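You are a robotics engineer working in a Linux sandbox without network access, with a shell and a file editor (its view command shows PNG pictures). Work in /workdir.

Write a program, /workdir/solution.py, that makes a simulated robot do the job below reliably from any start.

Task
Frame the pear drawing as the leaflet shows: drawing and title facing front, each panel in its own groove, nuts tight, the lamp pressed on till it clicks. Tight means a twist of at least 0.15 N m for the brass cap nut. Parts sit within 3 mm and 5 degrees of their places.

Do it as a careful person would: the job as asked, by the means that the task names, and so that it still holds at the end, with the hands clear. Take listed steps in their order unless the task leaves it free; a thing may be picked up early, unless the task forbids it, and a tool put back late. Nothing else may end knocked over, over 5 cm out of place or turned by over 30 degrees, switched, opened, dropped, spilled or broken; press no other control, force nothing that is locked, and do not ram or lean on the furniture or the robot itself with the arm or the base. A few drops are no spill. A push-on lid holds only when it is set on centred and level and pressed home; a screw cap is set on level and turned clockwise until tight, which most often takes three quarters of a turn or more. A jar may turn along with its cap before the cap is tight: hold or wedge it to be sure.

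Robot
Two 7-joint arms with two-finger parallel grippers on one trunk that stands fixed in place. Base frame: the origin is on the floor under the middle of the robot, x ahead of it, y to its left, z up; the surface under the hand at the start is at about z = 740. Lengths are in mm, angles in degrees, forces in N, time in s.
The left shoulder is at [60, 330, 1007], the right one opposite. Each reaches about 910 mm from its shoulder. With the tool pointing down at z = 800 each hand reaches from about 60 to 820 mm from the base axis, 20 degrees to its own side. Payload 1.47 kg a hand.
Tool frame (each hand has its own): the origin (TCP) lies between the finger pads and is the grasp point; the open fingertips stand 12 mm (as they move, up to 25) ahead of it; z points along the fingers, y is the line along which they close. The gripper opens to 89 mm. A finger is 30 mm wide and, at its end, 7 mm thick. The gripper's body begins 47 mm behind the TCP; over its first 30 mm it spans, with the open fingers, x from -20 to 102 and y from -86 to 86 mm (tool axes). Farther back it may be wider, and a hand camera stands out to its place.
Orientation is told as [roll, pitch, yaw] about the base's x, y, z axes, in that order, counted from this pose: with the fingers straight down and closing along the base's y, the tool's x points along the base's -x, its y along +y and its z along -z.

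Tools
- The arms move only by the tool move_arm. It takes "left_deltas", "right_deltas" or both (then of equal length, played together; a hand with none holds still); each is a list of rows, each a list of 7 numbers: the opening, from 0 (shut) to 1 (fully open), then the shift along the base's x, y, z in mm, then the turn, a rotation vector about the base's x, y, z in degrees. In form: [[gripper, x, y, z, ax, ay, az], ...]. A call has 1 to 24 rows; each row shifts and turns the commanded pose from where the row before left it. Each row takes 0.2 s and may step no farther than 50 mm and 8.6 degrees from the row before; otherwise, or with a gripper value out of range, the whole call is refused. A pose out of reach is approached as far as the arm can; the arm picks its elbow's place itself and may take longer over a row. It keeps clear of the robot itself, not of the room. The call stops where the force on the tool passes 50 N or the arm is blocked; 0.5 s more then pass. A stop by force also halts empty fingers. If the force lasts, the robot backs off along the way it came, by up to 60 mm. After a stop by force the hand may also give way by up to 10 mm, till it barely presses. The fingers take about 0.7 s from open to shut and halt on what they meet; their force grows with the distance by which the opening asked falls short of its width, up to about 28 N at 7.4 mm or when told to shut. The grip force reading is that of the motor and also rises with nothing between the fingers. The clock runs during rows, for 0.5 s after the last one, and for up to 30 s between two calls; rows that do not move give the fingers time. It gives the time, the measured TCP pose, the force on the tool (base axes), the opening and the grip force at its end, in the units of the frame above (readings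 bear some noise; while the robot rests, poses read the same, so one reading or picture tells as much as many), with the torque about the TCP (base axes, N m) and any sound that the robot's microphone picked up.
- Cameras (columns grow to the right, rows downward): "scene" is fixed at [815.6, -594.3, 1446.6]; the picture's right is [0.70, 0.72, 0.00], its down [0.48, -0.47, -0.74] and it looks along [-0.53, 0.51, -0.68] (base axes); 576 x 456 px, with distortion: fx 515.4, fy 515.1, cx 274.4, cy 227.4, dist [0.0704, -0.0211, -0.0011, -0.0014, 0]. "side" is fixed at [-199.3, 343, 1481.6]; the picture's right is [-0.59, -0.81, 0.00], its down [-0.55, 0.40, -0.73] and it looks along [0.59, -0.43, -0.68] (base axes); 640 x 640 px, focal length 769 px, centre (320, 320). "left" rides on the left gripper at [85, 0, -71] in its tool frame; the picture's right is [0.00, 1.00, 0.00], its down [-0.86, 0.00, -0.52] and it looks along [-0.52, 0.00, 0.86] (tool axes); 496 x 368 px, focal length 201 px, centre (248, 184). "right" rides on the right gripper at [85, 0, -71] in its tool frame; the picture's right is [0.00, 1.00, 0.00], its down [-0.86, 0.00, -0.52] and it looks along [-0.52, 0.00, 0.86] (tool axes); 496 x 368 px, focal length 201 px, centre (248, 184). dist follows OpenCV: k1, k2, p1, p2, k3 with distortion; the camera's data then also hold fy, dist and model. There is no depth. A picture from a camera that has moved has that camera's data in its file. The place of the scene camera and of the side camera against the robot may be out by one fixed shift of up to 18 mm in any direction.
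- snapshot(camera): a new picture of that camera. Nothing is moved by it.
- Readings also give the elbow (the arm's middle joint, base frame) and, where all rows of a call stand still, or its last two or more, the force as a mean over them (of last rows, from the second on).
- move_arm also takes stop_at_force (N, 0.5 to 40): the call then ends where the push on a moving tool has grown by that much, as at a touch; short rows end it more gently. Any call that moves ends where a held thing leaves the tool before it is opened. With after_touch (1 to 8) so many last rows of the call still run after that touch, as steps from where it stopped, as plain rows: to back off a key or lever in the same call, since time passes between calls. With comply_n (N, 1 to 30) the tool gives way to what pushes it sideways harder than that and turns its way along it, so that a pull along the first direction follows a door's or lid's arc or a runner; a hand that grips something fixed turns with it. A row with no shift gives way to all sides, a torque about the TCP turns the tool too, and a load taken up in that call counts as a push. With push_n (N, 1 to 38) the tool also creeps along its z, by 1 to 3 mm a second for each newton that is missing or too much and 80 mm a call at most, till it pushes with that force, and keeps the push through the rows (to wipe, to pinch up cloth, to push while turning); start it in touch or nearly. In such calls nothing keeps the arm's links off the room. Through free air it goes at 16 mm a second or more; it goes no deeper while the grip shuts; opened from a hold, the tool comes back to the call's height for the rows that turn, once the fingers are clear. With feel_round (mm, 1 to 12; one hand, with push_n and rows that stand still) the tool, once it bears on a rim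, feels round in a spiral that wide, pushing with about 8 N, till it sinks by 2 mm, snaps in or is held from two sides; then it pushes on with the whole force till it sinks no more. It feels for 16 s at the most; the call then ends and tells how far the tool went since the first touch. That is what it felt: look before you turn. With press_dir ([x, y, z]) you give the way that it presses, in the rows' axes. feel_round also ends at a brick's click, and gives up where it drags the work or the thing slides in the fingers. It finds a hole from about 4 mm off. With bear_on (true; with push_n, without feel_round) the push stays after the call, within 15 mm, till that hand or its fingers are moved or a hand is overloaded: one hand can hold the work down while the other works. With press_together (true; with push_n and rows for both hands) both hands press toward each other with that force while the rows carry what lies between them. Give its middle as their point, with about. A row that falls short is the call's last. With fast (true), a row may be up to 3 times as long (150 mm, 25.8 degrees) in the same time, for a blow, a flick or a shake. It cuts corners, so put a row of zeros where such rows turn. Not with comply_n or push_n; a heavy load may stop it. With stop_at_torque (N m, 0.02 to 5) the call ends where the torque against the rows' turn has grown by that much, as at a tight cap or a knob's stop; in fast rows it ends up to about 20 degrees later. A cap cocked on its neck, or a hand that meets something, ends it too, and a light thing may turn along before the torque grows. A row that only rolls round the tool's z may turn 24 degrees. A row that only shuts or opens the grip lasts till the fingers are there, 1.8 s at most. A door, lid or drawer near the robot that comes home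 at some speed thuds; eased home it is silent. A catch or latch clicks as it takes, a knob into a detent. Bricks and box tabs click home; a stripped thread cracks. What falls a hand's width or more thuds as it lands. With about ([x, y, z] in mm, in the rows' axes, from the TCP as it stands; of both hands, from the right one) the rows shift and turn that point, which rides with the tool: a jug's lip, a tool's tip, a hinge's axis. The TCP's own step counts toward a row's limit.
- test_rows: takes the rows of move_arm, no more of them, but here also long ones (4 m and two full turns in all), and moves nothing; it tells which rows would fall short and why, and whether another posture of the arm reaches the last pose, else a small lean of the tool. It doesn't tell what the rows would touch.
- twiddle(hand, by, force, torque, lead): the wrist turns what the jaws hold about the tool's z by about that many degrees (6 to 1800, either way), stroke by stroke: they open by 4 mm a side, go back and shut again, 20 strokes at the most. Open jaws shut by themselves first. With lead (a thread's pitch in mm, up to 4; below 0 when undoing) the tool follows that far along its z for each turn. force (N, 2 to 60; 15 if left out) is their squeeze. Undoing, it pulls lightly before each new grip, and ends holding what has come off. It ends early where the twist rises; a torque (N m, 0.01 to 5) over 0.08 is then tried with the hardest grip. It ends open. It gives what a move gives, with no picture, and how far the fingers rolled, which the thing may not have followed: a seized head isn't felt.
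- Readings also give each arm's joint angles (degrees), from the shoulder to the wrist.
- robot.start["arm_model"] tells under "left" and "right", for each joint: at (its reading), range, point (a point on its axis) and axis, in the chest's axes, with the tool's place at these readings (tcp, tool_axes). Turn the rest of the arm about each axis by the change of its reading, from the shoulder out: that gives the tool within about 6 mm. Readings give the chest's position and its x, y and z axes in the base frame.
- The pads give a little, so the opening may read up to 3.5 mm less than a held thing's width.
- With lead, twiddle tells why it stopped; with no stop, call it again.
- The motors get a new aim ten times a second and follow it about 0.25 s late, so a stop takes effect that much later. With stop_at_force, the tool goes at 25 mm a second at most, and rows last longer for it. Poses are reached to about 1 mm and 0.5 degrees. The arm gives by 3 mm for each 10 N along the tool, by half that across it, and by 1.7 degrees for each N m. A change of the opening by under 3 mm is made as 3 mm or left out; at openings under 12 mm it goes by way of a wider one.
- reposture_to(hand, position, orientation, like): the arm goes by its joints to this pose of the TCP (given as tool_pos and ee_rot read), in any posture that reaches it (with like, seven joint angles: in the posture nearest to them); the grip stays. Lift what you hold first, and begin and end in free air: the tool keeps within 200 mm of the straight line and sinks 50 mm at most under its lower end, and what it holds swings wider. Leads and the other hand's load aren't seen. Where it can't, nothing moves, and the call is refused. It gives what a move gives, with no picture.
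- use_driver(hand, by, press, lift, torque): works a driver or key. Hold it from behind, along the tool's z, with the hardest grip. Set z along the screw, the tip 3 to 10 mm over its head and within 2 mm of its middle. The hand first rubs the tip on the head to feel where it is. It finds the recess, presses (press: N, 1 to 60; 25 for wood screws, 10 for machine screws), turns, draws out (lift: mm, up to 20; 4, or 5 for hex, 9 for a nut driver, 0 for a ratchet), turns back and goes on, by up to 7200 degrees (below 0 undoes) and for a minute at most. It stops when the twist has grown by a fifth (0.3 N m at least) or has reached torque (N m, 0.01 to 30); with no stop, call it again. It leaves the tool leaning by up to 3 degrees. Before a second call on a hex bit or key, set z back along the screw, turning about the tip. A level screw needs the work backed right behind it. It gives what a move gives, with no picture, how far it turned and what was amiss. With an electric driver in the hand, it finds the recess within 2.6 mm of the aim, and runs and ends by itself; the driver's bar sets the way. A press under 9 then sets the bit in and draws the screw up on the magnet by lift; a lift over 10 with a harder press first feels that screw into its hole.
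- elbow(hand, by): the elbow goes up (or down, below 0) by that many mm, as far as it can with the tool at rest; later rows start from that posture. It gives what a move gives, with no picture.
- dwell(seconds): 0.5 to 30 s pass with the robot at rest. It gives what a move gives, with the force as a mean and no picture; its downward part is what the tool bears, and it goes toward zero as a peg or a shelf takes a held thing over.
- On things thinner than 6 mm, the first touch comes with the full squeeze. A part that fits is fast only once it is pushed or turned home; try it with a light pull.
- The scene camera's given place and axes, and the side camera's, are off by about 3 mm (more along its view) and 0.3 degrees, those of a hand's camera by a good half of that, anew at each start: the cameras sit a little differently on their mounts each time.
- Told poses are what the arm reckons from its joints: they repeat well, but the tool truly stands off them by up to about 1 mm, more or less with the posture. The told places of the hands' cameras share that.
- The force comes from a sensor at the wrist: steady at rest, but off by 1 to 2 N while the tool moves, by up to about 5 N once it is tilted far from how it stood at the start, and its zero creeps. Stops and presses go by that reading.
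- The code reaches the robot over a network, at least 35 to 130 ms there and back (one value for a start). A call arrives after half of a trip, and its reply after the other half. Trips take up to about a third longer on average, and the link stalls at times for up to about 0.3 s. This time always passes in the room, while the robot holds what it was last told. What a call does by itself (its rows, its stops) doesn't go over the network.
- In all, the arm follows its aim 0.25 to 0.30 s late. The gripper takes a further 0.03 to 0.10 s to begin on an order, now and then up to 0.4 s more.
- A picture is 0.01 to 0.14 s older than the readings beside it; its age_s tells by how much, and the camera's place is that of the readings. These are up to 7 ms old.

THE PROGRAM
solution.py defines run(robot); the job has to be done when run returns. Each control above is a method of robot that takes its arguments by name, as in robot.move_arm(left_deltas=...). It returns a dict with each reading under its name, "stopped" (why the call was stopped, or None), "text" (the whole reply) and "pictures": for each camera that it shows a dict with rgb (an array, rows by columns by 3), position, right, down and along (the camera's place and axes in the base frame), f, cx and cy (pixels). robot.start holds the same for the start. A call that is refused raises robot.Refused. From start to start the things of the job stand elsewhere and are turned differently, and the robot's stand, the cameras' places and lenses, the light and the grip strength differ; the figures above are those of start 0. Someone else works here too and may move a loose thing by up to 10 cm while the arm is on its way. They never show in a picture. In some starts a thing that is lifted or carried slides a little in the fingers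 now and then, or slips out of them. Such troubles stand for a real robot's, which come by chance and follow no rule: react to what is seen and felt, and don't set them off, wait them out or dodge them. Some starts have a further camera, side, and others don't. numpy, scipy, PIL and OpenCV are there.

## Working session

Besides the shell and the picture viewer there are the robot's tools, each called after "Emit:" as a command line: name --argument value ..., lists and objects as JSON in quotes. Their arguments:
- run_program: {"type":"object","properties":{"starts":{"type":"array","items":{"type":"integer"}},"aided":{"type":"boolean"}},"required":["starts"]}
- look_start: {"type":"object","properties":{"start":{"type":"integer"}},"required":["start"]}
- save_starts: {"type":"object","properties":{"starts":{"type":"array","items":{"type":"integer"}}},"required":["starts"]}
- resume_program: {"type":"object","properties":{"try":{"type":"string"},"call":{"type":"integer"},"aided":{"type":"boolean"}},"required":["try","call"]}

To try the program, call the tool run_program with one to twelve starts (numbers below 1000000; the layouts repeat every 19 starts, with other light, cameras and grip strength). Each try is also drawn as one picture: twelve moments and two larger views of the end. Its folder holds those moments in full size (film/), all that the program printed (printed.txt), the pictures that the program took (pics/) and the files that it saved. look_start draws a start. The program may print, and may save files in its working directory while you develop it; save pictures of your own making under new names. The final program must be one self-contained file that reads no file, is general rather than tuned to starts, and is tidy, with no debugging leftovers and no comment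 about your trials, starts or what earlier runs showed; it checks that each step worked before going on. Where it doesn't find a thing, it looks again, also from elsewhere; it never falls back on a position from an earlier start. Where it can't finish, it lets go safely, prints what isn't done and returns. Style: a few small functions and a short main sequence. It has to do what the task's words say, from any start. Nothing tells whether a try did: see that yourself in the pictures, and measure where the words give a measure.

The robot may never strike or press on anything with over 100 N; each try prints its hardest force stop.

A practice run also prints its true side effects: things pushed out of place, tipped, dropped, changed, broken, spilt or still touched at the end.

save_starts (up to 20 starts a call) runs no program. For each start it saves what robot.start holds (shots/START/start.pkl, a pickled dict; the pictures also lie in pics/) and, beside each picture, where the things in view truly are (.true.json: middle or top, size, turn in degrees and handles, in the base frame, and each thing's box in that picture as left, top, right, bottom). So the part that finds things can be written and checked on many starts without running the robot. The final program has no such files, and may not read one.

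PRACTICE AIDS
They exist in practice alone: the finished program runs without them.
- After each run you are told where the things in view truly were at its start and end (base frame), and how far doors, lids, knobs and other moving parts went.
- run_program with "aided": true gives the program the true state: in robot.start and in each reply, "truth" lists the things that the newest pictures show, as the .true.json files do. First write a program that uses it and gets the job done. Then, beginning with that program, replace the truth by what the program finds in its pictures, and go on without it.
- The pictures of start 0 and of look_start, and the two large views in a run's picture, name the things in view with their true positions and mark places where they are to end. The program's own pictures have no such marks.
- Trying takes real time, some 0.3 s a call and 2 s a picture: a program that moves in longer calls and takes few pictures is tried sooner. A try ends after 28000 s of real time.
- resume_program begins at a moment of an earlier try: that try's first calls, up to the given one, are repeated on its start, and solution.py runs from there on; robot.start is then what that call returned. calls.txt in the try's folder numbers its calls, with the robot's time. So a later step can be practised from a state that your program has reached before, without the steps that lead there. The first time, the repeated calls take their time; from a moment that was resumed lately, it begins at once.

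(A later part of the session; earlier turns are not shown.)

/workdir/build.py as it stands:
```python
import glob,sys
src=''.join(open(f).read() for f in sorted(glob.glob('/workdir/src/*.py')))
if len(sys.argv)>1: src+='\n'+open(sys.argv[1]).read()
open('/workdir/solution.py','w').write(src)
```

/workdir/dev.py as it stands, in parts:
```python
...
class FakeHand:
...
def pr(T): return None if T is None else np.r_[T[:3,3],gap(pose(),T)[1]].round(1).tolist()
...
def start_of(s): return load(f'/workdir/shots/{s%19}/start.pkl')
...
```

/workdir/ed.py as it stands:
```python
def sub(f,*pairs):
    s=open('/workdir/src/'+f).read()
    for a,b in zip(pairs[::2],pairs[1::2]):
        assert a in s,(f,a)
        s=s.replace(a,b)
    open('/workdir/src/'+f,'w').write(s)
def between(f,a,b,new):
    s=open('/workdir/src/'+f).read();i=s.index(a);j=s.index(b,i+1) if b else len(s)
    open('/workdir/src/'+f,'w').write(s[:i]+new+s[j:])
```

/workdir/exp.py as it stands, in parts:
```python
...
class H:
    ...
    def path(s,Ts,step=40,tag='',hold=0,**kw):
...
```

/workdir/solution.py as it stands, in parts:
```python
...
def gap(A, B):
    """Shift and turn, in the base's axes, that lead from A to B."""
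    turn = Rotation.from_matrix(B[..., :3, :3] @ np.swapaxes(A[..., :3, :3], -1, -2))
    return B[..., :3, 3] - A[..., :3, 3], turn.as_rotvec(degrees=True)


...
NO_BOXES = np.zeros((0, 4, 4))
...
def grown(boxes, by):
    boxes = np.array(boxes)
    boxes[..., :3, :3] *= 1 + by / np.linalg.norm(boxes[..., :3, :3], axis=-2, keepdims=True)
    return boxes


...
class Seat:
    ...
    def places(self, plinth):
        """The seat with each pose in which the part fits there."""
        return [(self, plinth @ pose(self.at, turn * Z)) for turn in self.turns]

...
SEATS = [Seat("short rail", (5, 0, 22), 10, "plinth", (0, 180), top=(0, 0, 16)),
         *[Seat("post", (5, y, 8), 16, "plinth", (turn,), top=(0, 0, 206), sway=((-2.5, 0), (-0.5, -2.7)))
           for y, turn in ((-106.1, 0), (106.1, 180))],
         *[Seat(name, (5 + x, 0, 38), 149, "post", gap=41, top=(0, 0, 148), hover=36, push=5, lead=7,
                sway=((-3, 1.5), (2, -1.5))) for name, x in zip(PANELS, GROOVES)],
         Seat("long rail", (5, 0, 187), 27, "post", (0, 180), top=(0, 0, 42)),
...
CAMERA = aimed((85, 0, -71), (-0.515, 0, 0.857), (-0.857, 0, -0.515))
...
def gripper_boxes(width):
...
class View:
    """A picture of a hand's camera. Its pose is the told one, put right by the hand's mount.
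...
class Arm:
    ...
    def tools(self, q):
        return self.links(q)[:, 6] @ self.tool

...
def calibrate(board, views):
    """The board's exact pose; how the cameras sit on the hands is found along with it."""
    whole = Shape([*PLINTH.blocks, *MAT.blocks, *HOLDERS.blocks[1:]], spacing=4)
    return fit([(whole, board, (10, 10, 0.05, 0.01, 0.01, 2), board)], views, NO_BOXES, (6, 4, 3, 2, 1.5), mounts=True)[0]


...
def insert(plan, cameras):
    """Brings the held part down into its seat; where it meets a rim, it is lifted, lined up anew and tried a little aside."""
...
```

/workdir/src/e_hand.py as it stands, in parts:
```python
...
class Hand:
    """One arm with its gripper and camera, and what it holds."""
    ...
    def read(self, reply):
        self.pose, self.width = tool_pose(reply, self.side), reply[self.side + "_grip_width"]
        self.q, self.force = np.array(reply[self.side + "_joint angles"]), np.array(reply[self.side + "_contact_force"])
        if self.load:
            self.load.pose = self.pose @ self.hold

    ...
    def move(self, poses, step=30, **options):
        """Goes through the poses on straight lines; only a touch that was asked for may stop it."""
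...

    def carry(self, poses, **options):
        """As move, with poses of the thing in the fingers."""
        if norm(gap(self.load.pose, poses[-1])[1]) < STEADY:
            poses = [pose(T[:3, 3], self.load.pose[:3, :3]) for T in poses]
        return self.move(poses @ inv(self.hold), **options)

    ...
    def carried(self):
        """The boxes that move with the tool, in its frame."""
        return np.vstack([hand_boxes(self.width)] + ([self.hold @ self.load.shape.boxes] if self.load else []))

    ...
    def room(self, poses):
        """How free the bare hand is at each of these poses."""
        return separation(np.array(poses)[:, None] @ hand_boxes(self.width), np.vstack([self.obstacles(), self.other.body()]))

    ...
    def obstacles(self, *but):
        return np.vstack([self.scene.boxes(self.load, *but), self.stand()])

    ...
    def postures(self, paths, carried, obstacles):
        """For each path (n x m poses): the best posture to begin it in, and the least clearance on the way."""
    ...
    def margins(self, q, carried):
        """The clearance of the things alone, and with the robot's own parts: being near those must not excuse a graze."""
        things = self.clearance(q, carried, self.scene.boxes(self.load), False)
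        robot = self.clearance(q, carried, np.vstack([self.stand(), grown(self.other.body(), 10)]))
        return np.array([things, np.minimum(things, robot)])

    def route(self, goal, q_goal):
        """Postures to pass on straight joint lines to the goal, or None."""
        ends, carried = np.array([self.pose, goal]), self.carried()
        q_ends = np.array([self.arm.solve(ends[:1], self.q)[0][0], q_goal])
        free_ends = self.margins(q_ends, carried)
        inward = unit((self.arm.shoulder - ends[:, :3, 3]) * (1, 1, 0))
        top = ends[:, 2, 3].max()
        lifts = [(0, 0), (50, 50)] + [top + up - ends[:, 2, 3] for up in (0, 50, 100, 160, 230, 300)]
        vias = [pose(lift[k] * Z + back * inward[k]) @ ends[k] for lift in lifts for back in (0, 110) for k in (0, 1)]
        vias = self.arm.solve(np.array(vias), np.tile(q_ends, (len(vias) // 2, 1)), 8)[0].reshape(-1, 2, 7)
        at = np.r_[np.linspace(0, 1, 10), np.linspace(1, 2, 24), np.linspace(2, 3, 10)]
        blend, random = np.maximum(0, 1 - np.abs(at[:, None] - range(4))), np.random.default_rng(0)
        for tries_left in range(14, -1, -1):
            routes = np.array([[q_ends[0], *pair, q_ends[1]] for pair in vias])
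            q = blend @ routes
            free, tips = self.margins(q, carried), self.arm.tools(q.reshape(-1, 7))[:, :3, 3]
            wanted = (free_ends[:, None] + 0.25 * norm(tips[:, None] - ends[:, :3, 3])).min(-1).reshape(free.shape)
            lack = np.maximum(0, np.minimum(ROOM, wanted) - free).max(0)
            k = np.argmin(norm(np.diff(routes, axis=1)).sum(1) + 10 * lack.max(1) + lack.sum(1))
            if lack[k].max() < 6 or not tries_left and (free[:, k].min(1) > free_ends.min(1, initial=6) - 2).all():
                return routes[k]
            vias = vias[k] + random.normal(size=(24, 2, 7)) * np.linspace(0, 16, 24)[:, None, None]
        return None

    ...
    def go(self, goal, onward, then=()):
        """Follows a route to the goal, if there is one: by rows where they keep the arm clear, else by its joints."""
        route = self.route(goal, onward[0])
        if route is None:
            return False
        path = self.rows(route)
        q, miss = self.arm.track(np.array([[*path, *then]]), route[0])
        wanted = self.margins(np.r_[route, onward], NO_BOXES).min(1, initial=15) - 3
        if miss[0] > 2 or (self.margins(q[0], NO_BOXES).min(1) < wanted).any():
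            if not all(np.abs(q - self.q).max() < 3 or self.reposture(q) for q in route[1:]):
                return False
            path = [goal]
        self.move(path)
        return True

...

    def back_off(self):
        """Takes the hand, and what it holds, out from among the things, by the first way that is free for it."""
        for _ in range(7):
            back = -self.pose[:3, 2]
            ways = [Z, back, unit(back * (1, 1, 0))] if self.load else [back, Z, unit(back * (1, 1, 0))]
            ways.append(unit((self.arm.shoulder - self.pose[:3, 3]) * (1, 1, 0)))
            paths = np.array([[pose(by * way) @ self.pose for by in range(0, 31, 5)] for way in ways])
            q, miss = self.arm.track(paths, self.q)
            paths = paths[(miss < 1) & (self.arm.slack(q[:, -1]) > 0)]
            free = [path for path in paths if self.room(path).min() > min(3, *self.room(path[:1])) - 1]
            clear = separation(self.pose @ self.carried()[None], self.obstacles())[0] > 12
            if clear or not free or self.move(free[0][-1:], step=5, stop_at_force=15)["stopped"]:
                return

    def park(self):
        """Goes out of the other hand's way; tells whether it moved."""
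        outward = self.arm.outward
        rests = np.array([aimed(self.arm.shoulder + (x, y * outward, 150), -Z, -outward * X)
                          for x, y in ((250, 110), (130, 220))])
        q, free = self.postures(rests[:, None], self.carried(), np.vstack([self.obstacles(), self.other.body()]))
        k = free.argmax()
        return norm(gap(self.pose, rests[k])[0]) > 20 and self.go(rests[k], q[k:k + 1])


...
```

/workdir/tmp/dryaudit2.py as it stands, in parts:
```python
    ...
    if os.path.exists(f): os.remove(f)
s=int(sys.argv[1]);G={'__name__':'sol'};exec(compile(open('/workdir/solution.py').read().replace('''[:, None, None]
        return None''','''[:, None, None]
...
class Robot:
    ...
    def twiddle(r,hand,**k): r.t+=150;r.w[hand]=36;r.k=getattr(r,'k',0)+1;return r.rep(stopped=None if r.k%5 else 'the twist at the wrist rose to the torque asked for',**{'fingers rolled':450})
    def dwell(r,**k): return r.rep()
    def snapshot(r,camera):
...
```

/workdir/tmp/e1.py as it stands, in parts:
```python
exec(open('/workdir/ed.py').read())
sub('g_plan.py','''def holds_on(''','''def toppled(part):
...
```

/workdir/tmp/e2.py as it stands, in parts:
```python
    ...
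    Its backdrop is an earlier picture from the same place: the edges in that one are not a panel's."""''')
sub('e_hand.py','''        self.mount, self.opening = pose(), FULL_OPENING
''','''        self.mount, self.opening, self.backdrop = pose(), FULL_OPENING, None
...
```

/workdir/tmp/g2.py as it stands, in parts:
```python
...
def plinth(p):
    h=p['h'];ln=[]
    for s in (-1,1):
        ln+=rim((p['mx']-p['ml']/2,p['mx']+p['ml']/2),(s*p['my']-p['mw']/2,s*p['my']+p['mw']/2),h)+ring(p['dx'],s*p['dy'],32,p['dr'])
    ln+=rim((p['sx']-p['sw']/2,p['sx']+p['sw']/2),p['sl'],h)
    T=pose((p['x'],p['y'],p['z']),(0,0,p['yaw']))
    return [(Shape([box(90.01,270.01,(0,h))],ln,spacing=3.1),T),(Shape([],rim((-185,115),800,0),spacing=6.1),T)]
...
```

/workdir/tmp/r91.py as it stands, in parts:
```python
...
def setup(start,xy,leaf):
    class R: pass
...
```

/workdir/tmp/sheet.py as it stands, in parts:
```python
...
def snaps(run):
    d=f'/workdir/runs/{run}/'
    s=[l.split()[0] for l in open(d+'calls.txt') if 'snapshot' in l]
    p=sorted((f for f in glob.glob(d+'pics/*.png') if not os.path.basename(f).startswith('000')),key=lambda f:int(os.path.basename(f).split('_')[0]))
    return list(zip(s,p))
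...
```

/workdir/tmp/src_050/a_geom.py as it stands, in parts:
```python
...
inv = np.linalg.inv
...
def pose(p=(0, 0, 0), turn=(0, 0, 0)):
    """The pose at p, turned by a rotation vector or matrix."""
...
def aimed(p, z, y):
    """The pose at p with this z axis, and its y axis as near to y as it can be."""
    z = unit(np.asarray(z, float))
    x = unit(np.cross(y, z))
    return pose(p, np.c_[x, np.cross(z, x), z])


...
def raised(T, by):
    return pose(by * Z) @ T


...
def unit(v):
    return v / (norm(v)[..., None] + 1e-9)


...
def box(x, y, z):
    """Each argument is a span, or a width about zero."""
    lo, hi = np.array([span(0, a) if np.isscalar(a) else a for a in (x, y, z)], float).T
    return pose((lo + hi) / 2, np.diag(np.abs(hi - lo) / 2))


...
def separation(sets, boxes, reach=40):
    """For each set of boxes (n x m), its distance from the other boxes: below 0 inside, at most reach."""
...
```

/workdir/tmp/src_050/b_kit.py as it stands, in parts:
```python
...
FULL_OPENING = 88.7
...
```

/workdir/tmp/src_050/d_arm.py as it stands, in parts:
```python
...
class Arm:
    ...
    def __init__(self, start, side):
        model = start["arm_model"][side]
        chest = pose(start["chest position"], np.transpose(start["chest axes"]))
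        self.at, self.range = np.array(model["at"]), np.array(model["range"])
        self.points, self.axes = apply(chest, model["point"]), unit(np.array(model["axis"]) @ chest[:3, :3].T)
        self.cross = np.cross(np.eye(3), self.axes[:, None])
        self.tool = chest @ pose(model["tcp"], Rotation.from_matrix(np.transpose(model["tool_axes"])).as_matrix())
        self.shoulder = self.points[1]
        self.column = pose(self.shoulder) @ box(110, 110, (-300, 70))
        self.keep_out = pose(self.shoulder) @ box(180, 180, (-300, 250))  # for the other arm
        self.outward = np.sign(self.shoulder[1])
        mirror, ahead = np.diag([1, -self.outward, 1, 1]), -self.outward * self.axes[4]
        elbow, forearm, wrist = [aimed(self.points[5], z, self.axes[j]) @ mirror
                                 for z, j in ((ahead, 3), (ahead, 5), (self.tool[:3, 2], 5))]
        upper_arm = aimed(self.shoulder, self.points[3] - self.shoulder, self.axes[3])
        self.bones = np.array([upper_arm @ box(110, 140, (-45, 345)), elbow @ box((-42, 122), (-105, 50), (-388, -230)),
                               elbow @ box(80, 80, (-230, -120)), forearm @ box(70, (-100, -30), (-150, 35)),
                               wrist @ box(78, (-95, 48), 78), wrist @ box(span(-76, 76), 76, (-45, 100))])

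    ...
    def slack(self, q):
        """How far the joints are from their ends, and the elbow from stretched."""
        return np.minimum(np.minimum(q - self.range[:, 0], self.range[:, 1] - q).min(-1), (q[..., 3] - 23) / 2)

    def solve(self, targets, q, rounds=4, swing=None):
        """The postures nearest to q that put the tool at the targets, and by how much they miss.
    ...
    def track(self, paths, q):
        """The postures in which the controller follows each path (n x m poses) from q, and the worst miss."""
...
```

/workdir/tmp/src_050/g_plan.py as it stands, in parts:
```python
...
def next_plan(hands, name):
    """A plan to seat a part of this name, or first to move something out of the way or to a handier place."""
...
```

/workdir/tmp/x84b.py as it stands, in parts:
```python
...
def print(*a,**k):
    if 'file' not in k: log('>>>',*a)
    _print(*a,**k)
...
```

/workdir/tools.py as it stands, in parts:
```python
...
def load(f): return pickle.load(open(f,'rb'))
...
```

```bash
cd /workdir && cat > tmp/t91.py <<'E'
__name__='x'
exec(open('/workdir/tmp/r91.py').read())
rng=np.random.default_rng(0)
for xy in [(400,-95),(400,-45),(400,5),(450,-45)]:
  for rep in range(2):
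    sc,hands,t=setup(start_of(0),np.array(xy)+rng.normal(size=2)*.6,(690,-60,-10));t0=time.time()
    for h in hands:
        o=h.arm.outward;h.pose=aimed(h.arm.shoulder+(250,110*o,150),-Z,-o*X);h.q=h.arm.postures(h.pose[None])[0][0]
    try: p=next_plan(hands,'title')
    except Trouble as e: print(xy,e);continue
    h=p.hand;g=t.pose@p.tool;h.pose=raised(g,45);h.q=h.arm.track(np.array([[g,h.pose]]),p.postures[0])[0][0,-1];h.width=p.width;h.load=t;h.hold=inv(p.tool)
    over=p.seat.over(p.goal)@p.tool;R=h.route(over,h.arm.solve(over[None],p.postures[-1])[0][0])
    print(xy,h.side,p.seat.name,round(p.cost),round(p.width),p.postures[-1].round(),None if R is None else h.margins(np.vstack([np.linspace(x,y,70) for x,y in zip(R,R[1:])]),h.carried()).min(1),round(time.time()-t0),flush=True)
E
OMP_NUM_THREADS=1 timeout 200 python tmp/t91.py > tmp/old91.txt & sleep 4; python - <<'E'
exec(open('/workdir/ed.py').read())
sub('d_arm.py',"box(180, 180, (-300, 250))","box(180, 235, (-300, 250))")
sub('e_hand.py',"""for back in (0, 110) for k in (0, 1)]
""","""for back in (0, 110) for k in (0, 1)]
        vias += [T for start in vias[:12:4] for back in (40, 90) for T in (start, goal @ pose(-back * Z))]
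""")
between('e_hand.py','    def back_off(self):','    def park(self):','''    def can_shift(self, shift):
        """Whether the robot says that the hand can go so far."""
        reply = self.robot.test_rows(**{self.side + "_deltas": [[self.opening / FULL_OPENING, *shift.tolist(), 0, 0, 0]]})
        return "fall short" not in reply["text"]

    def back_off(self):
        """Takes the hand, and what it holds, out from among the things, by the first way that is free for it."""
        for _ in range(7):
            if separation(self.pose @ self.carried()[None], self.obstacles())[0] > 12:
                return
            back = -self.pose[:3, 2]
            ways = [Z, back, unit(back * (1, 1, 0))] if self.load else [back, Z, unit(back * (1, 1, 0))]
            ways.append(unit((self.arm.shoulder - self.pose[:3, 3]) * (1, 1, 0)))
            paths = np.array([[pose(by * way) @ self.pose for by in range(0, 31, 5)] for way in ways])
            q, miss = self.arm.track(paths, self.q)
            paths = paths[(miss < 1) & (self.arm.slack(q[:, -1]) > 0) & [self.can_shift(30 * way) for way in ways]]
            free = [path for path in paths if self.room(path).min() > min(3, *self.room(path[:1])) - 1]
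            if not free or self.move(free[0][-1:], step=5, stop_at_force=15)["stopped"]:
                return

''')
E
OMP_NUM_THREADS=1 timeout 200 python tmp/t91.py > tmp/new91.txt; wait; cat tmp/old91.txt; echo; cat tmp/new91.txt
```

```text
(400, -95) right rest 88 3 [ 58.  -1.   0. 148.  -0.  33.  -2.] [25. 25.] 45
(400, -95) left rest 89 3 [ -2.  40.  -0.  87.  -0.  52. -77.] [25. 25.] 56
(400, -45) right rest 89 3 [ 64.  17.  -0. 124.  -0.  39. -11.] [17.51 17.51] 47
(400, -45) right rest 85 3 [ 41. -14.   0. 162.  -0.  32. -49.] [24.58 21.38] 40

(400, -95) right rest 88 3 [ 58.  -1.   0. 148.  -0.  33.  -2.] [25. 25.] 43
(400, -95) left rest 89 3 [ -2.  40.  -0.  87.  -0.  52. -77.] [25. 25.] 62
(400, -45) right rest 92 3 [ 55.  -8.   0. 156.  -0.  32.  55.] [19.77 19.77] 48
```

```bash
cd /workdir && python - <<'E'
exec(open('/workdir/ed.py').read())
between('e_hand.py','    def can_shift(self, shift):','    def back_off(self):','')
sub('e_hand.py','''    def carry(self, poses, **options):
''','''    def reaches(self, poses):
        """Whether the robot says that one call's rows would get through the first of these poses."""
        poses = np.array([self.pose, *poses[:24]])
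        rows = [[self.opening / FULL_OPENING] + row for row in np.hstack(gap(poses[:-1], poses[1:])).round(3).tolist()]
        return "fall short" not in self.robot.test_rows(**{self.side + "_deltas": rows})["text"]

    def carry(self, poses, **options):
''',"[self.can_shift(30 * way) for way in ways]","[self.reaches(path[1:]) for path in paths]",
"(self.margins(q[0], NO_BOXES).min(1) < wanted).any():","(self.margins(q[0], NO_BOXES).min(1) < wanted).any() or not self.reaches(path):")
for f in ('dry.py','tmp/dryaudit.py','tmp/dryaudit2.py'):
    s=open('/workdir/'+f).read();open('/workdir/'+f,'w').write(s.replace("    def dwell(","    def test_rows(r,**k): assert 1<=len(*k.values())<=24;return dict(text='every row is in reach')\n    def dwell("))
E
cat > tmp/n91.py <<'E'
__name__='x'
exec(open('/workdir/tmp/r91.py').read())
for xy,k,qe in (((400,-95),1,[[63.0, 70.0, -0.0, 46.0, -61.0, 66.0, 106.0], [55.0, -4.0, 0.0, 160.0, -106.0, 45.0, 151.0]]),((400,-45),0,[[88.0, 28.0, -12.0, 153.0, 14.0, -53.0, 6.0], [68.0, 14.0, 0.0, 137.0, -89.0, 49.0, 143.0]])):
    sc,hands,t=setup(start_of(0),xy,(690,-110,0))
    for h in hands:
        o=h.arm.outward;h.pose=aimed(h.arm.shoulder+(250,110*o,150),-Z,-o*X);h.q=h.arm.postures(h.pose[None])[0][0]
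    h=hands[k];qe=np.array(qe);A,B=h.arm.tools(qe);B[:3,3]=(361,xy[1],826);h.q,h.pose,h.width,h.load=qe[0],A,60,t
    h.hold=inv(B)@SEATS[-1].over(SEATS[-1].places(sc.plinth.pose)[0][1]);t0=time.time()
    R=h.route(B,h.arm.solve(B[None],qe[1])[0][0])
    print(None if R is None else (R.round(),h.margins(np.vstack([np.linspace(x,y,70) for x,y in zip(R,R[1:])]),h.carried()).min(1)),time.time()-t0)
E
python tmp/n91.py; cat > tmp/x91b.py <<'E'
_hi6=Hand.__init__
def _h6(h,r,side,sc):
    _hi6(h,r,side,sc);h.opening=h.width;h.mount=np.array(_M[side])
    B=np.array(_M['B']);sc.board=sc.holders.pose=sc.plinth.pose=B;sc.leaflet.pose=pose((673,-114,740),-10*Z);sc.known=True
    free=list(sc.parts)
    for seat in SEATS[:12]:
        p=[p for p in free if p.name==seat.name][0];free.remove(p);p.seat=seat;p.pose=seat.places(B)[0][1]
    free[0].pose=pose((263,1,746),46*Z)
Hand.__init__=_h6
E
python - <<'E'
exec(open('/workdir/dev.py').read())
import json;from PIL import Image
sys.path.insert(0,'/workdir/tmp');from sheet import snaps
hs={k:FakeHand(k) for k in('left','right')};vs=[]
for c,f in snaps('050_start91')[:10]:
    p=json.load(open(f[:-4]+'.json'));p['rgb']=np.array(Image.open(f).convert('RGB'))
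    v=View(p,hs['left' if 'left' in f else 'right'],NO_BOXES); v.robot_boxes=grown(v.told@inv(CAMERA)@gripper_boxes(88.7),1.5);vs.append(v)
B=calibrate(pose((400,-45,746)),vs);print(pr(B),[pr(h.mount) for h in hs.values()])
open('/workdir/tmp/x91c.py','w').write(open('/workdir/tmp/logged.py').read()+f"_M={dict(B=B.tolist(),left=hs['left'].mount.tolist(),right=hs['right'].mount.tolist())}\n"+open('/workdir/tmp/x91b.py').read())
E
python build.py; cp solution.py tmp/sol_053.py; sed -i "s#/workdir/solution.py#/workdir/tmp/sol_053.py#" tmp/dryaudit2.py; (for l in 15 0 12; do OMP_NUM_THREADS=1 python tmp/dryaudit2.py $l; done > tmp/audit2.txt 2>&1 &) ; python build.py tmp/x91c.py
```

```text
(array([[  63.,   70.,    0.,   46.,  -61.,   66.,  106.],
       [  66.,   67.,   -5.,   42.,  -59.,   65.,  100.],
       [  66.,  -18.,    9.,  171.,  -81.,   47.,  144.],
       [  56.,   -4.,    1.,  160., -105.,   45.,  151.]]), array([5.47, 5.47])) 1.2955234050750732
(array([[ 88.,  28., -12., 153.,  14., -53.,   6.],
       [ 46., -90.,  -4., 146., -27.,  43.,   2.],
       [ 70., -11.,  14., 160., -72.,  79.,  92.],
       [ 68.,  14.,  -0., 137., -89.,  49., 143.]]), array([5.35, 5.35])) 0.3211517333984375
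[399.8, -43.5, 746.0, 0.0, 0.0, 0.1] [[0.6, 2.5, -1.6, -0.0, -0.2, -0.3], [0.5, 0.8, 1.5, -0.1, 0.1, -0.1]]
```

Emit:
resume_program --try "050_start91" --call 623

```text
start 91: the program ran to its end; ended at 1719 s after 85 calls; force stops 0; side effects: none; picture: runs/053_start91/film.png
truly, at the start (base frame, mm): short bottom rail middle [270.0, 65.0, 754.0], turned -90.0 degrees; grooved post middle [538.0, -95.0, 755.0], turned -180.0 degrees; grooved post middle [607.0, -375.0, 752.0], turned 169.0 degrees; clear pane middle [423.0, 240.0, 824.0], turned -90.0 degrees; window mount middle [337.0, 240.0, 824.0], turned -90.0 degrees; pear drawing middle [378.0, 240.0, 824.0], turned -90.0 degrees; backing board middle [468.0, 240.0, 824.0], turned -90.0 degrees; long top rail middle [239.0, -192.0, 767.0], turned 88.0 degrees; lamp arm middle [455.0, -400.0, 778.0], turned -90.0 degrees; title plate middle [260.0, 245.0, 763.0], turned -90.0 degrees; brass cap nut middle [356.0, -252.0, 756.0], turned -47.0 degrees; brass cap nut middle [370.0, -305.0, 756.0], turned -90.0 degrees; picture lamp middle [320.0, -380.0, 754.0], turned -90.0 degrees; frame plinth middle [400.0, -45.0, 762.0], turned -90.0 degrees; framing leaflet middle [673.0, -114.0, 873.0], turned -100.0 degrees; green parts board middle [365.0, -45.0, 758.0], turned -90.0 degrees
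truly, at the end (base frame, mm): short bottom rail middle [405.0, -44.0, 776.0], turned -90.0 degrees; grooved post middle [405.0, 61.0, 857.0], turned -91.0 degrees; grooved post middle [405.0, -151.0, 857.0], turned 89.0 degrees; clear pane middle [394.0, -44.0, 858.0], turned -90.0 degrees; window mount middle [401.0, -45.0, 858.0], turned -90.0 degrees; pear drawing middle [409.0, -45.0, 858.0], turned -90.0 degrees; backing board middle [416.0, -45.0, 858.0], turned -90.0 degrees; long top rail middle [405.0, -45.0, 954.0], turned 90.0 degrees; lamp arm middle [385.0, -45.0, 978.0], turned -90.0 degrees; title plate middle [369.0, -44.0, 774.0], turned -91.0 degrees; brass cap nut middle [405.0, -151.0, 959.0], turned -68.0 degrees; brass cap nut middle [405.0, 61.0, 959.0], turned -54.0 degrees; picture lamp middle [366.0, -45.0, 1005.0], turned -89.0 degrees
The drawing is framed.
```

```bash
cd /workdir && cut -c1-300 tmp/audit2.txt; pgrep -af dryaudit2 | cut -c1-100; grep "PLAN\|!" runs/053_start91/log.txt | cut -c1-170; python build.py; awk 'length>130' solution.py; diff <(cat src/*.py) solution.py && echo clean; cp -r src tmp/src_054
```

```text
TIGHT right post 4 [ 7.  6.  4.  1.  0.  4.  7. 11. 14. 18. 19. 22.] [25. 25. 25. 23. 21. 19. 17. 15. 14. 13. 12. 11.] ['place', 'travel', 'go', 'route']
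NONE left title [[241.0, -137.0, 822.0], [361.0, -45.0, 826.0]] [[88.0, 28.0, -12.0, 153.0, 14.0, -53.0, 6.0], [68.0, 14.0, 0.0, 137.0, -89.0, 49.0, 143.0]] [[25.0, 5.2], [23.5, 5.2]] [[25, 25, 25, 25, 25, 25, 25, 25, 25, 25, 25, 25, 25, 25, 25, 25, 25, 25, 25, 25, 25, 25, 25, 25, 25, 25, 25, 25, 25
Trouble: the left hand finds no way
The drawing is framed.
15 clock 2351 calls 518 routes 87 none 1 repost 3 tight [(0.2, 7.3), (6.4, 7.7)]
  1651 #32 PLAN title left c78 w60 lean 35/35 tip[6.0, 0.0, 20.0] to title [369.0, -44.0, 761.0] (4s, real 135)
clean
```

```bash
cd /workdir && mv tmp/dryaudit2.py tmp/dryaudit2_off.py; kill 11786; sleep 2; pgrep -af dryaudit2.py | grep python | cut -c1-80; echo stopped
```

```text
stopped
```

Emit:
run_program --starts '[96,97,98,110,111,113]'

```text
start 96: the program ran to its end; ended at 1200 s after 563 calls; force stops 0; side effects: none; picture: runs/054_start96/film.png
truly, at the start (base frame, mm): short bottom rail middle [622.0, 78.0, 753.0], turned 88.0 degrees; grooved post middle [637.0, -34.0, 764.0], turned -34.0 degrees; grooved post middle [375.0, -366.0, 757.0], turned 121.0 degrees; clear pane middle [523.0, 290.0, 824.0], turned -90.0 degrees; window mount middle [437.0, 290.0, 824.0], turned -90.0 degrees; pear drawing middle [478.0, 290.0, 824.0], turned -90.0 degrees; backing board middle [568.0, 290.0, 824.0], turned -90.0 degrees; long top rail middle [370.0, -140.0, 767.0], turned -90.0 degrees; lamp arm middle [555.0, -350.0, 778.0], turned -90.0 degrees; title plate middle [360.0, 295.0, 763.0], turned -90.0 degrees; brass cap nut middle [454.0, -184.0, 756.0], turned -109.0 degrees; brass cap nut middle [470.0, -255.0, 756.0], turned -90.0 degrees; picture lamp middle [420.0, -330.0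, 754.0], turned -90.0 degrees; frame plinth middle [500.0, 5.0, 762.0], turned -90.0 degrees; green parts board middle [465.0, 5.0, 758.0], turned -90.0 degrees; framing leaflet middle [795.0, 50.0, 873.0], turned -97.0 degrees
truly, at the end (base frame, mm): short bottom rail middle [505.0, 5.0, 776.0], turned 90.0 degrees; grooved post middle [505.0, 111.0, 857.0], turned -91.0 degrees; grooved post middle [505.0, -101.0, 857.0], turned 89.0 degrees; clear pane middle [494.0, 5.0, 858.0], turned -90.0 degrees; window mount middle [501.0, 5.0, 858.0], turned -90.0 degrees; pear drawing middle [509.0, 5.0, 858.0], turned -90.0 degrees; backing board middle [516.0, 4.0, 858.0], turned -90.0 degrees; long top rail middle [504.0, 5.0, 954.0], turned -90.0 degrees; lamp arm middle [485.0, 5.0, 978.0], turned -90.0 degrees; title plate middle [470.0, 5.0, 774.0], turned -90.0 degrees; brass cap nut middle [505.0, 111.0, 959.0], turned -134.0 degrees; brass cap nut middle [505.0, -101.0, 959.0], turned -114.0 degrees; picture lamp middle [465.0, 5.0, 1005.0], turned -88.0 degrees
The drawing is framed.

start 97: the program ran to its end; ended at 1129 s after 516 calls; force stops 0; side effects: none; picture: runs/054_start97/film.png
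truly, at the start (base frame, mm): short bottom rail middle [305.0, 217.0, 753.0], turned 83.0 degrees; grooved post middle [595.0, -227.0, 779.0], turned 179.0 degrees; grooved post middle [611.0, -249.0, 757.0], turned -4.0 degrees; clear pane middle [523.0, 240.0, 824.0], turned -90.0 degrees; window mount middle [437.0, 240.0, 824.0], turned -90.0 degrees; pear drawing middle [478.0, 240.0, 824.0], turned -90.0 degrees; backing board middle [568.0, 240.0, 824.0], turned -90.0 degrees; long top rail middle [370.0, -190.0, 767.0], turned -90.0 degrees; lamp arm middle [555.0, -400.0, 778.0], turned -90.0 degrees; title plate middle [360.0, 245.0, 763.0], turned -90.0 degrees; brass cap nut middle [470.0, -245.0, 756.0], turned -90.0 degrees; brass cap nut middle [470.0, -305.0, 756.0], turned -90.0 degrees; picture lamp middle [448.0, -366.0, 754.0], turned -158.0 degrees; frame plinth middle [500.0, -45.0, 762.0], turned -90.0 degrees; green parts board middle [465.0, -45.0, 758.0], turned -90.0 degrees; framing leaflet middle [780.0, -62.0, 873.0], turned -94.0 degrees
truly, at the end (base frame, mm): short bottom rail middle [505.0, -45.0, 776.0], turned 90.0 degrees; grooved post middle [506.0, -151.0, 857.0], turned 89.0 degrees; grooved post middle [505.0, 61.0, 857.0], turned -91.0 degrees; clear pane middle [494.0, -45.0, 858.0], turned -90.0 degrees; window mount middle [502.0, -45.0, 858.0], turned -90.0 degrees; pear drawing middle [509.0, -45.0, 858.0], turned -90.0 degrees; backing board middle [517.0, -45.0, 858.0], turned -90.0 degrees; long top rail middle [505.0, -45.0, 954.0], turned -90.0 degrees; lamp arm middle [485.0, -45.0, 978.0], turned -90.0 degrees; title plate middle [470.0, -45.0, 774.0], turned -90.0 degrees; brass cap nut middle [506.0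, -151.0, 959.0], turned -114.0 degrees; brass cap nut middle [505.0, 61.0, 959.0], turned -83.0 degrees; picture lamp middle [466.0, -45.0, 1005.0], turned -88.0 degrees
The drawing is framed.

start 98: the program ran to its end; ended at 1286 s after 586 calls; force stops 0; side effects: none; picture: runs/054_start98/film.png
truly, at the start (base frame, mm): short bottom rail middle [304.0, 138.0, 754.0], turned 80.0 degrees; grooved post middle [576.0, 40.0, 756.0], turned 180.0 degrees; grooved post middle [415.0, -95.0, 778.0], turned -91.0 degrees; clear pane middle [473.0, 390.0, 824.0], turned -90.0 degrees; window mount middle [387.0, 390.0, 824.0], turned -90.0 degrees; pear drawing middle [428.0, 390.0, 824.0], turned -90.0 degrees; backing board middle [518.0, 390.0, 824.0], turned -90.0 degrees; long top rail middle [307.0, -120.0, 767.0], turned -90.0 degrees; lamp arm middle [505.0, -250.0, 778.0], turned -90.0 degrees; title plate middle [310.0, 395.0, 763.0], turned -90.0 degrees; picture lamp middle [370.0, -230.0, 754.0], turned -90.0 degrees; frame plinth middle [450.0, 105.0, 762.0], turned -90.0 degrees; green parts board middle [415.0, 105.0, 758.0], turned -90.0 degrees; framing leaflet middle [738.0, 69.0, 873.0], turned -105.0 degrees
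truly, at the end (base frame, mm): short bottom rail middle [455.0, 105.0, 776.0], turned 90.0 degrees; grooved post middle [455.0, 0.0, 857.0], turned 90.0 degrees; grooved post middle [455.0, 211.0, 857.0], turned -91.0 degrees; clear pane middle [444.0, 105.0, 858.0], turned -90.0 degrees; window mount middle [451.0, 105.0, 858.0], turned -90.0 degrees; pear drawing middle [459.0, 105.0, 858.0], turned -90.0 degrees; backing board middle [466.0, 104.0, 858.0], turned -90.0 degrees; long top rail middle [455.0, 105.0, 954.0], turned -90.0 degrees; lamp arm middle [435.0, 104.0, 978.0], turned -90.0 degrees; title plate middle [419.0, 106.0, 774.0], turned -90.0 degrees; brass cap nut middle [455.0, 0.0, 959.0], turned 44.0 degrees; brass cap nut middle [455.0, 211.0, 959.0], turned -80.0 degrees; picture lamp middle [416.0, 104.0, 1005.0], turned -90.0 degrees
Trouble: the nut is not in sight
The drawing is framed.

start 110: the program ran to its end; ended at 1252 s after 586 calls; force stops 0; side effects: none; picture: runs/054_start110/film.png
truly, at the start (base frame, mm): short bottom rail middle [270.0, 65.0, 754.0], turned -90.0 degrees; grooved post middle [538.0, -95.0, 755.0], turned -180.0 degrees; grooved post middle [607.0, -375.0, 752.0], turned 169.0 degrees; clear pane middle [423.0, 240.0, 824.0], turned -90.0 degrees; window mount middle [337.0, 240.0, 824.0], turned -90.0 degrees; pear drawing middle [378.0, 240.0, 824.0], turned -90.0 degrees; backing board middle [468.0, 240.0, 824.0], turned -90.0 degrees; long top rail middle [239.0, -192.0, 767.0], turned 88.0 degrees; lamp arm middle [455.0, -400.0, 778.0], turned -90.0 degrees; title plate middle [260.0, 245.0, 763.0], turned -90.0 degrees; brass cap nut middle [356.0, -252.0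, 756.0], turned -47.0 degrees; brass cap nut middle [370.0, -305.0, 756.0], turned -90.0 degrees; picture lamp middle [320.0, -380.0, 754.0], turned -90.0 degrees; frame plinth middle [400.0, -45.0, 762.0], turned -90.0 degrees; framing leaflet middle [673.0, -114.0, 873.0], turned -100.0 degrees; green parts board middle [365.0, -45.0, 758.0], turned -90.0 degrees
truly, at the end (base frame, mm): short bottom rail middle [406.0, -45.0, 776.0], turned -90.0 degrees; grooved post middle [405.0, 61.0, 857.0], turned -91.0 degrees; grooved post middle [405.0, -151.0, 857.0], turned 89.0 degrees; clear pane middle [394.0, -45.0, 858.0], turned -90.0 degrees; window mount middle [402.0, -45.0, 858.0], turned -90.0 degrees; pear drawing middle [409.0, -45.0, 858.0], turned -90.0 degrees; backing board middle [416.0, -45.0, 858.0], turned -90.0 degrees; long top rail middle [405.0, -46.0, 954.0], turned 90.0 degrees; title plate middle [370.0, -45.0, 774.0], turned -90.0 degrees; brass cap nut middle [405.0, -151.0, 959.0], turned -72.0 degrees; brass cap nut middle [405.0, 61.0, 959.0], turned -52.0 degrees; picture lamp middle [366.0, -46.0, 1005.0], turned -89.0 degrees
The drawing is framed.

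start 111: the program ran to its end; ended at 1251 s after 551 calls; force stops 0; side effects: none; picture: runs/054_start111/film.png
truly, at the start (base frame, mm): short bottom rail middle [249.0, 25.0, 754.0], turned -80.0 degrees; grooved post middle [465.0, -255.0, 853.0], turned -90.0 degrees; grooved post middle [477.0, -373.0, 766.0], turned -92.0 degrees; clear pane middle [423.0, 240.0, 824.0], turned -90.0 degrees; window mount middle [337.0, 240.0, 824.0], turned -90.0 degrees; pear drawing middle [378.0, 240.0, 824.0], turned -90.0 degrees; backing board middle [468.0, 240.0, 824.0], turned -90.0 degrees; long top rail middle [234.0, -264.0, 767.0], turned 107.0 degrees; lamp arm middle [455.0, -400.0, 778.0], turned -90.0 degrees; title plate middle [260.0, 245.0, 763.0], turned -90.0 degrees; brass cap nut middle [389.0, -245.0, 756.0], turned 150.0 degrees; brass cap nut middle [370.0, -305.0, 756.0], turned -90.0 degrees; picture lamp middle [322.0, -363.0, 754.0], turned 91.0 degrees; frame plinth middle [400.0, -45.0, 762.0], turned -90.0 degrees; framing leaflet middle [687.0, -81.0, 873.0], turned -89.0 degrees; green parts board middle [365.0, -45.0, 758.0], turned -90.0 degrees
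truly, at the end (base frame, mm): short bottom rail middle [405.0, -44.0, 776.0], turned -90.0 degrees; grooved post middle [405.0, -151.0, 857.0], turned 89.0 degrees; grooved post middle [405.0, 61.0, 857.0], turned -91.0 degrees; clear pane middle [394.0, -44.0, 858.0], turned -90.0 degrees; window mount middle [401.0, -44.0, 858.0], turned -90.0 degrees; pear drawing middle [409.0, -44.0, 858.0], turned -90.0 degrees; backing board middle [416.0, -44.0, 858.0], turned -90.0 degrees; long top rail middle [404.0, -44.0, 954.0], turned 90.0 degrees; lamp arm middle [385.0, -45.0, 978.0], turned -90.0 degrees; title plate middle [369.0, -44.0, 774.0], turned -91.0 degrees; brass cap nut middle [405.0, 61.0, 959.0], turned -178.0 degrees; brass cap nut middle [405.0, -151.0, 959.0], turned -83.0 degrees; picture lamp middle [365.0, -45.0, 1005.0], turned 91.0 degrees
The drawing is framed.

start 113: the program ran to its end; ended at 1269 s after 578 calls; force stops 0; side effects: none; picture: runs/054_start113/film.png
truly, at the start (base frame, mm): short bottom rail middle [475.0, 238.0, 754.0], turned -90.0 degrees; grooved post middle [682.0, -171.0, 849.0], turned 146.0 degrees; grooved post middle [720.0, -320.0, 766.0], turned 95.0 degrees; clear pane middle [673.0, 290.0, 824.0], turned -90.0 degrees; window mount middle [587.0, 290.0, 824.0], turned -90.0 degrees; pear drawing middle [628.0, 290.0, 824.0], turned -90.0 degrees; backing board middle [718.0, 290.0, 824.0], turned -90.0 degrees; long top rail middle [520.0, -140.0, 767.0], turned -90.0 degrees; lamp arm middle [706.0, -351.0, 778.0], turned -87.0 degrees; title plate middle [510.0, 295.0, 763.0], turned -90.0 degrees; brass cap nut middle [620.0, -195.0, 756.0], turned -90.0 degrees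; brass cap nut middle [620.0, -255.0, 756.0], turned -90.0 degrees; picture lamp middle [591.0, -337.0, 754.0], turned 100.0 degrees; frame plinth middle [650.0, 5.0, 762.0], turned -90.0 degrees; green parts board middle [615.0, 5.0, 758.0], turned -90.0 degrees
truly, at the end (base frame, mm): short bottom rail middle [655.0, 5.0, 776.0], turned -90.0 degrees; grooved post middle [655.0, -101.0, 857.0], turned 89.0 degrees; grooved post middle [655.0, 111.0, 857.0], turned -91.0 degrees; clear pane middle [644.0, 5.0, 858.0], turned -90.0 degrees; window mount middle [651.0, 5.0, 858.0], turned -90.0 degrees; pear drawing middle [659.0, 5.0, 858.0], turned -90.0 degrees; backing board middle [666.0, 4.0, 858.0], turned -90.0 degrees; long top rail middle [655.0, 5.0, 954.0], turned -90.0 degrees; lamp arm middle [635.0, 5.0, 978.0], turned -90.0 degrees; title plate middle [619.0, 6.0, 774.0], turned -90.0 degrees; brass cap nut middle [655.0, -101.0, 959.0], turned -114.0 degrees; brass cap nut middle [655.0, 111.0, 959.0], turned -69.0 degrees; picture lamp middle [615.0, 5.0, 1005.0], turned 92.0 degrees
The drawing is framed.
```

```bash
cd /workdir && ls -la solution.py && wc -l solution.py && md5sum solution.py && diff -rq src tmp/src_054; ls
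```

```text
-rw-r--r-- 1 agent agent 97055 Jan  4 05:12 solution.py
1815 solution.py
045e328d7ed393259d328cb4b2f72212  solution.py
__pycache__
both.sh
build.py
cl.sh
dev.py
dry.py
ed.py
exp.py
last.sh
lg.sh
lib0.py
pics
runs
shots
solution.py
src
start0
tmp
tools.py
```

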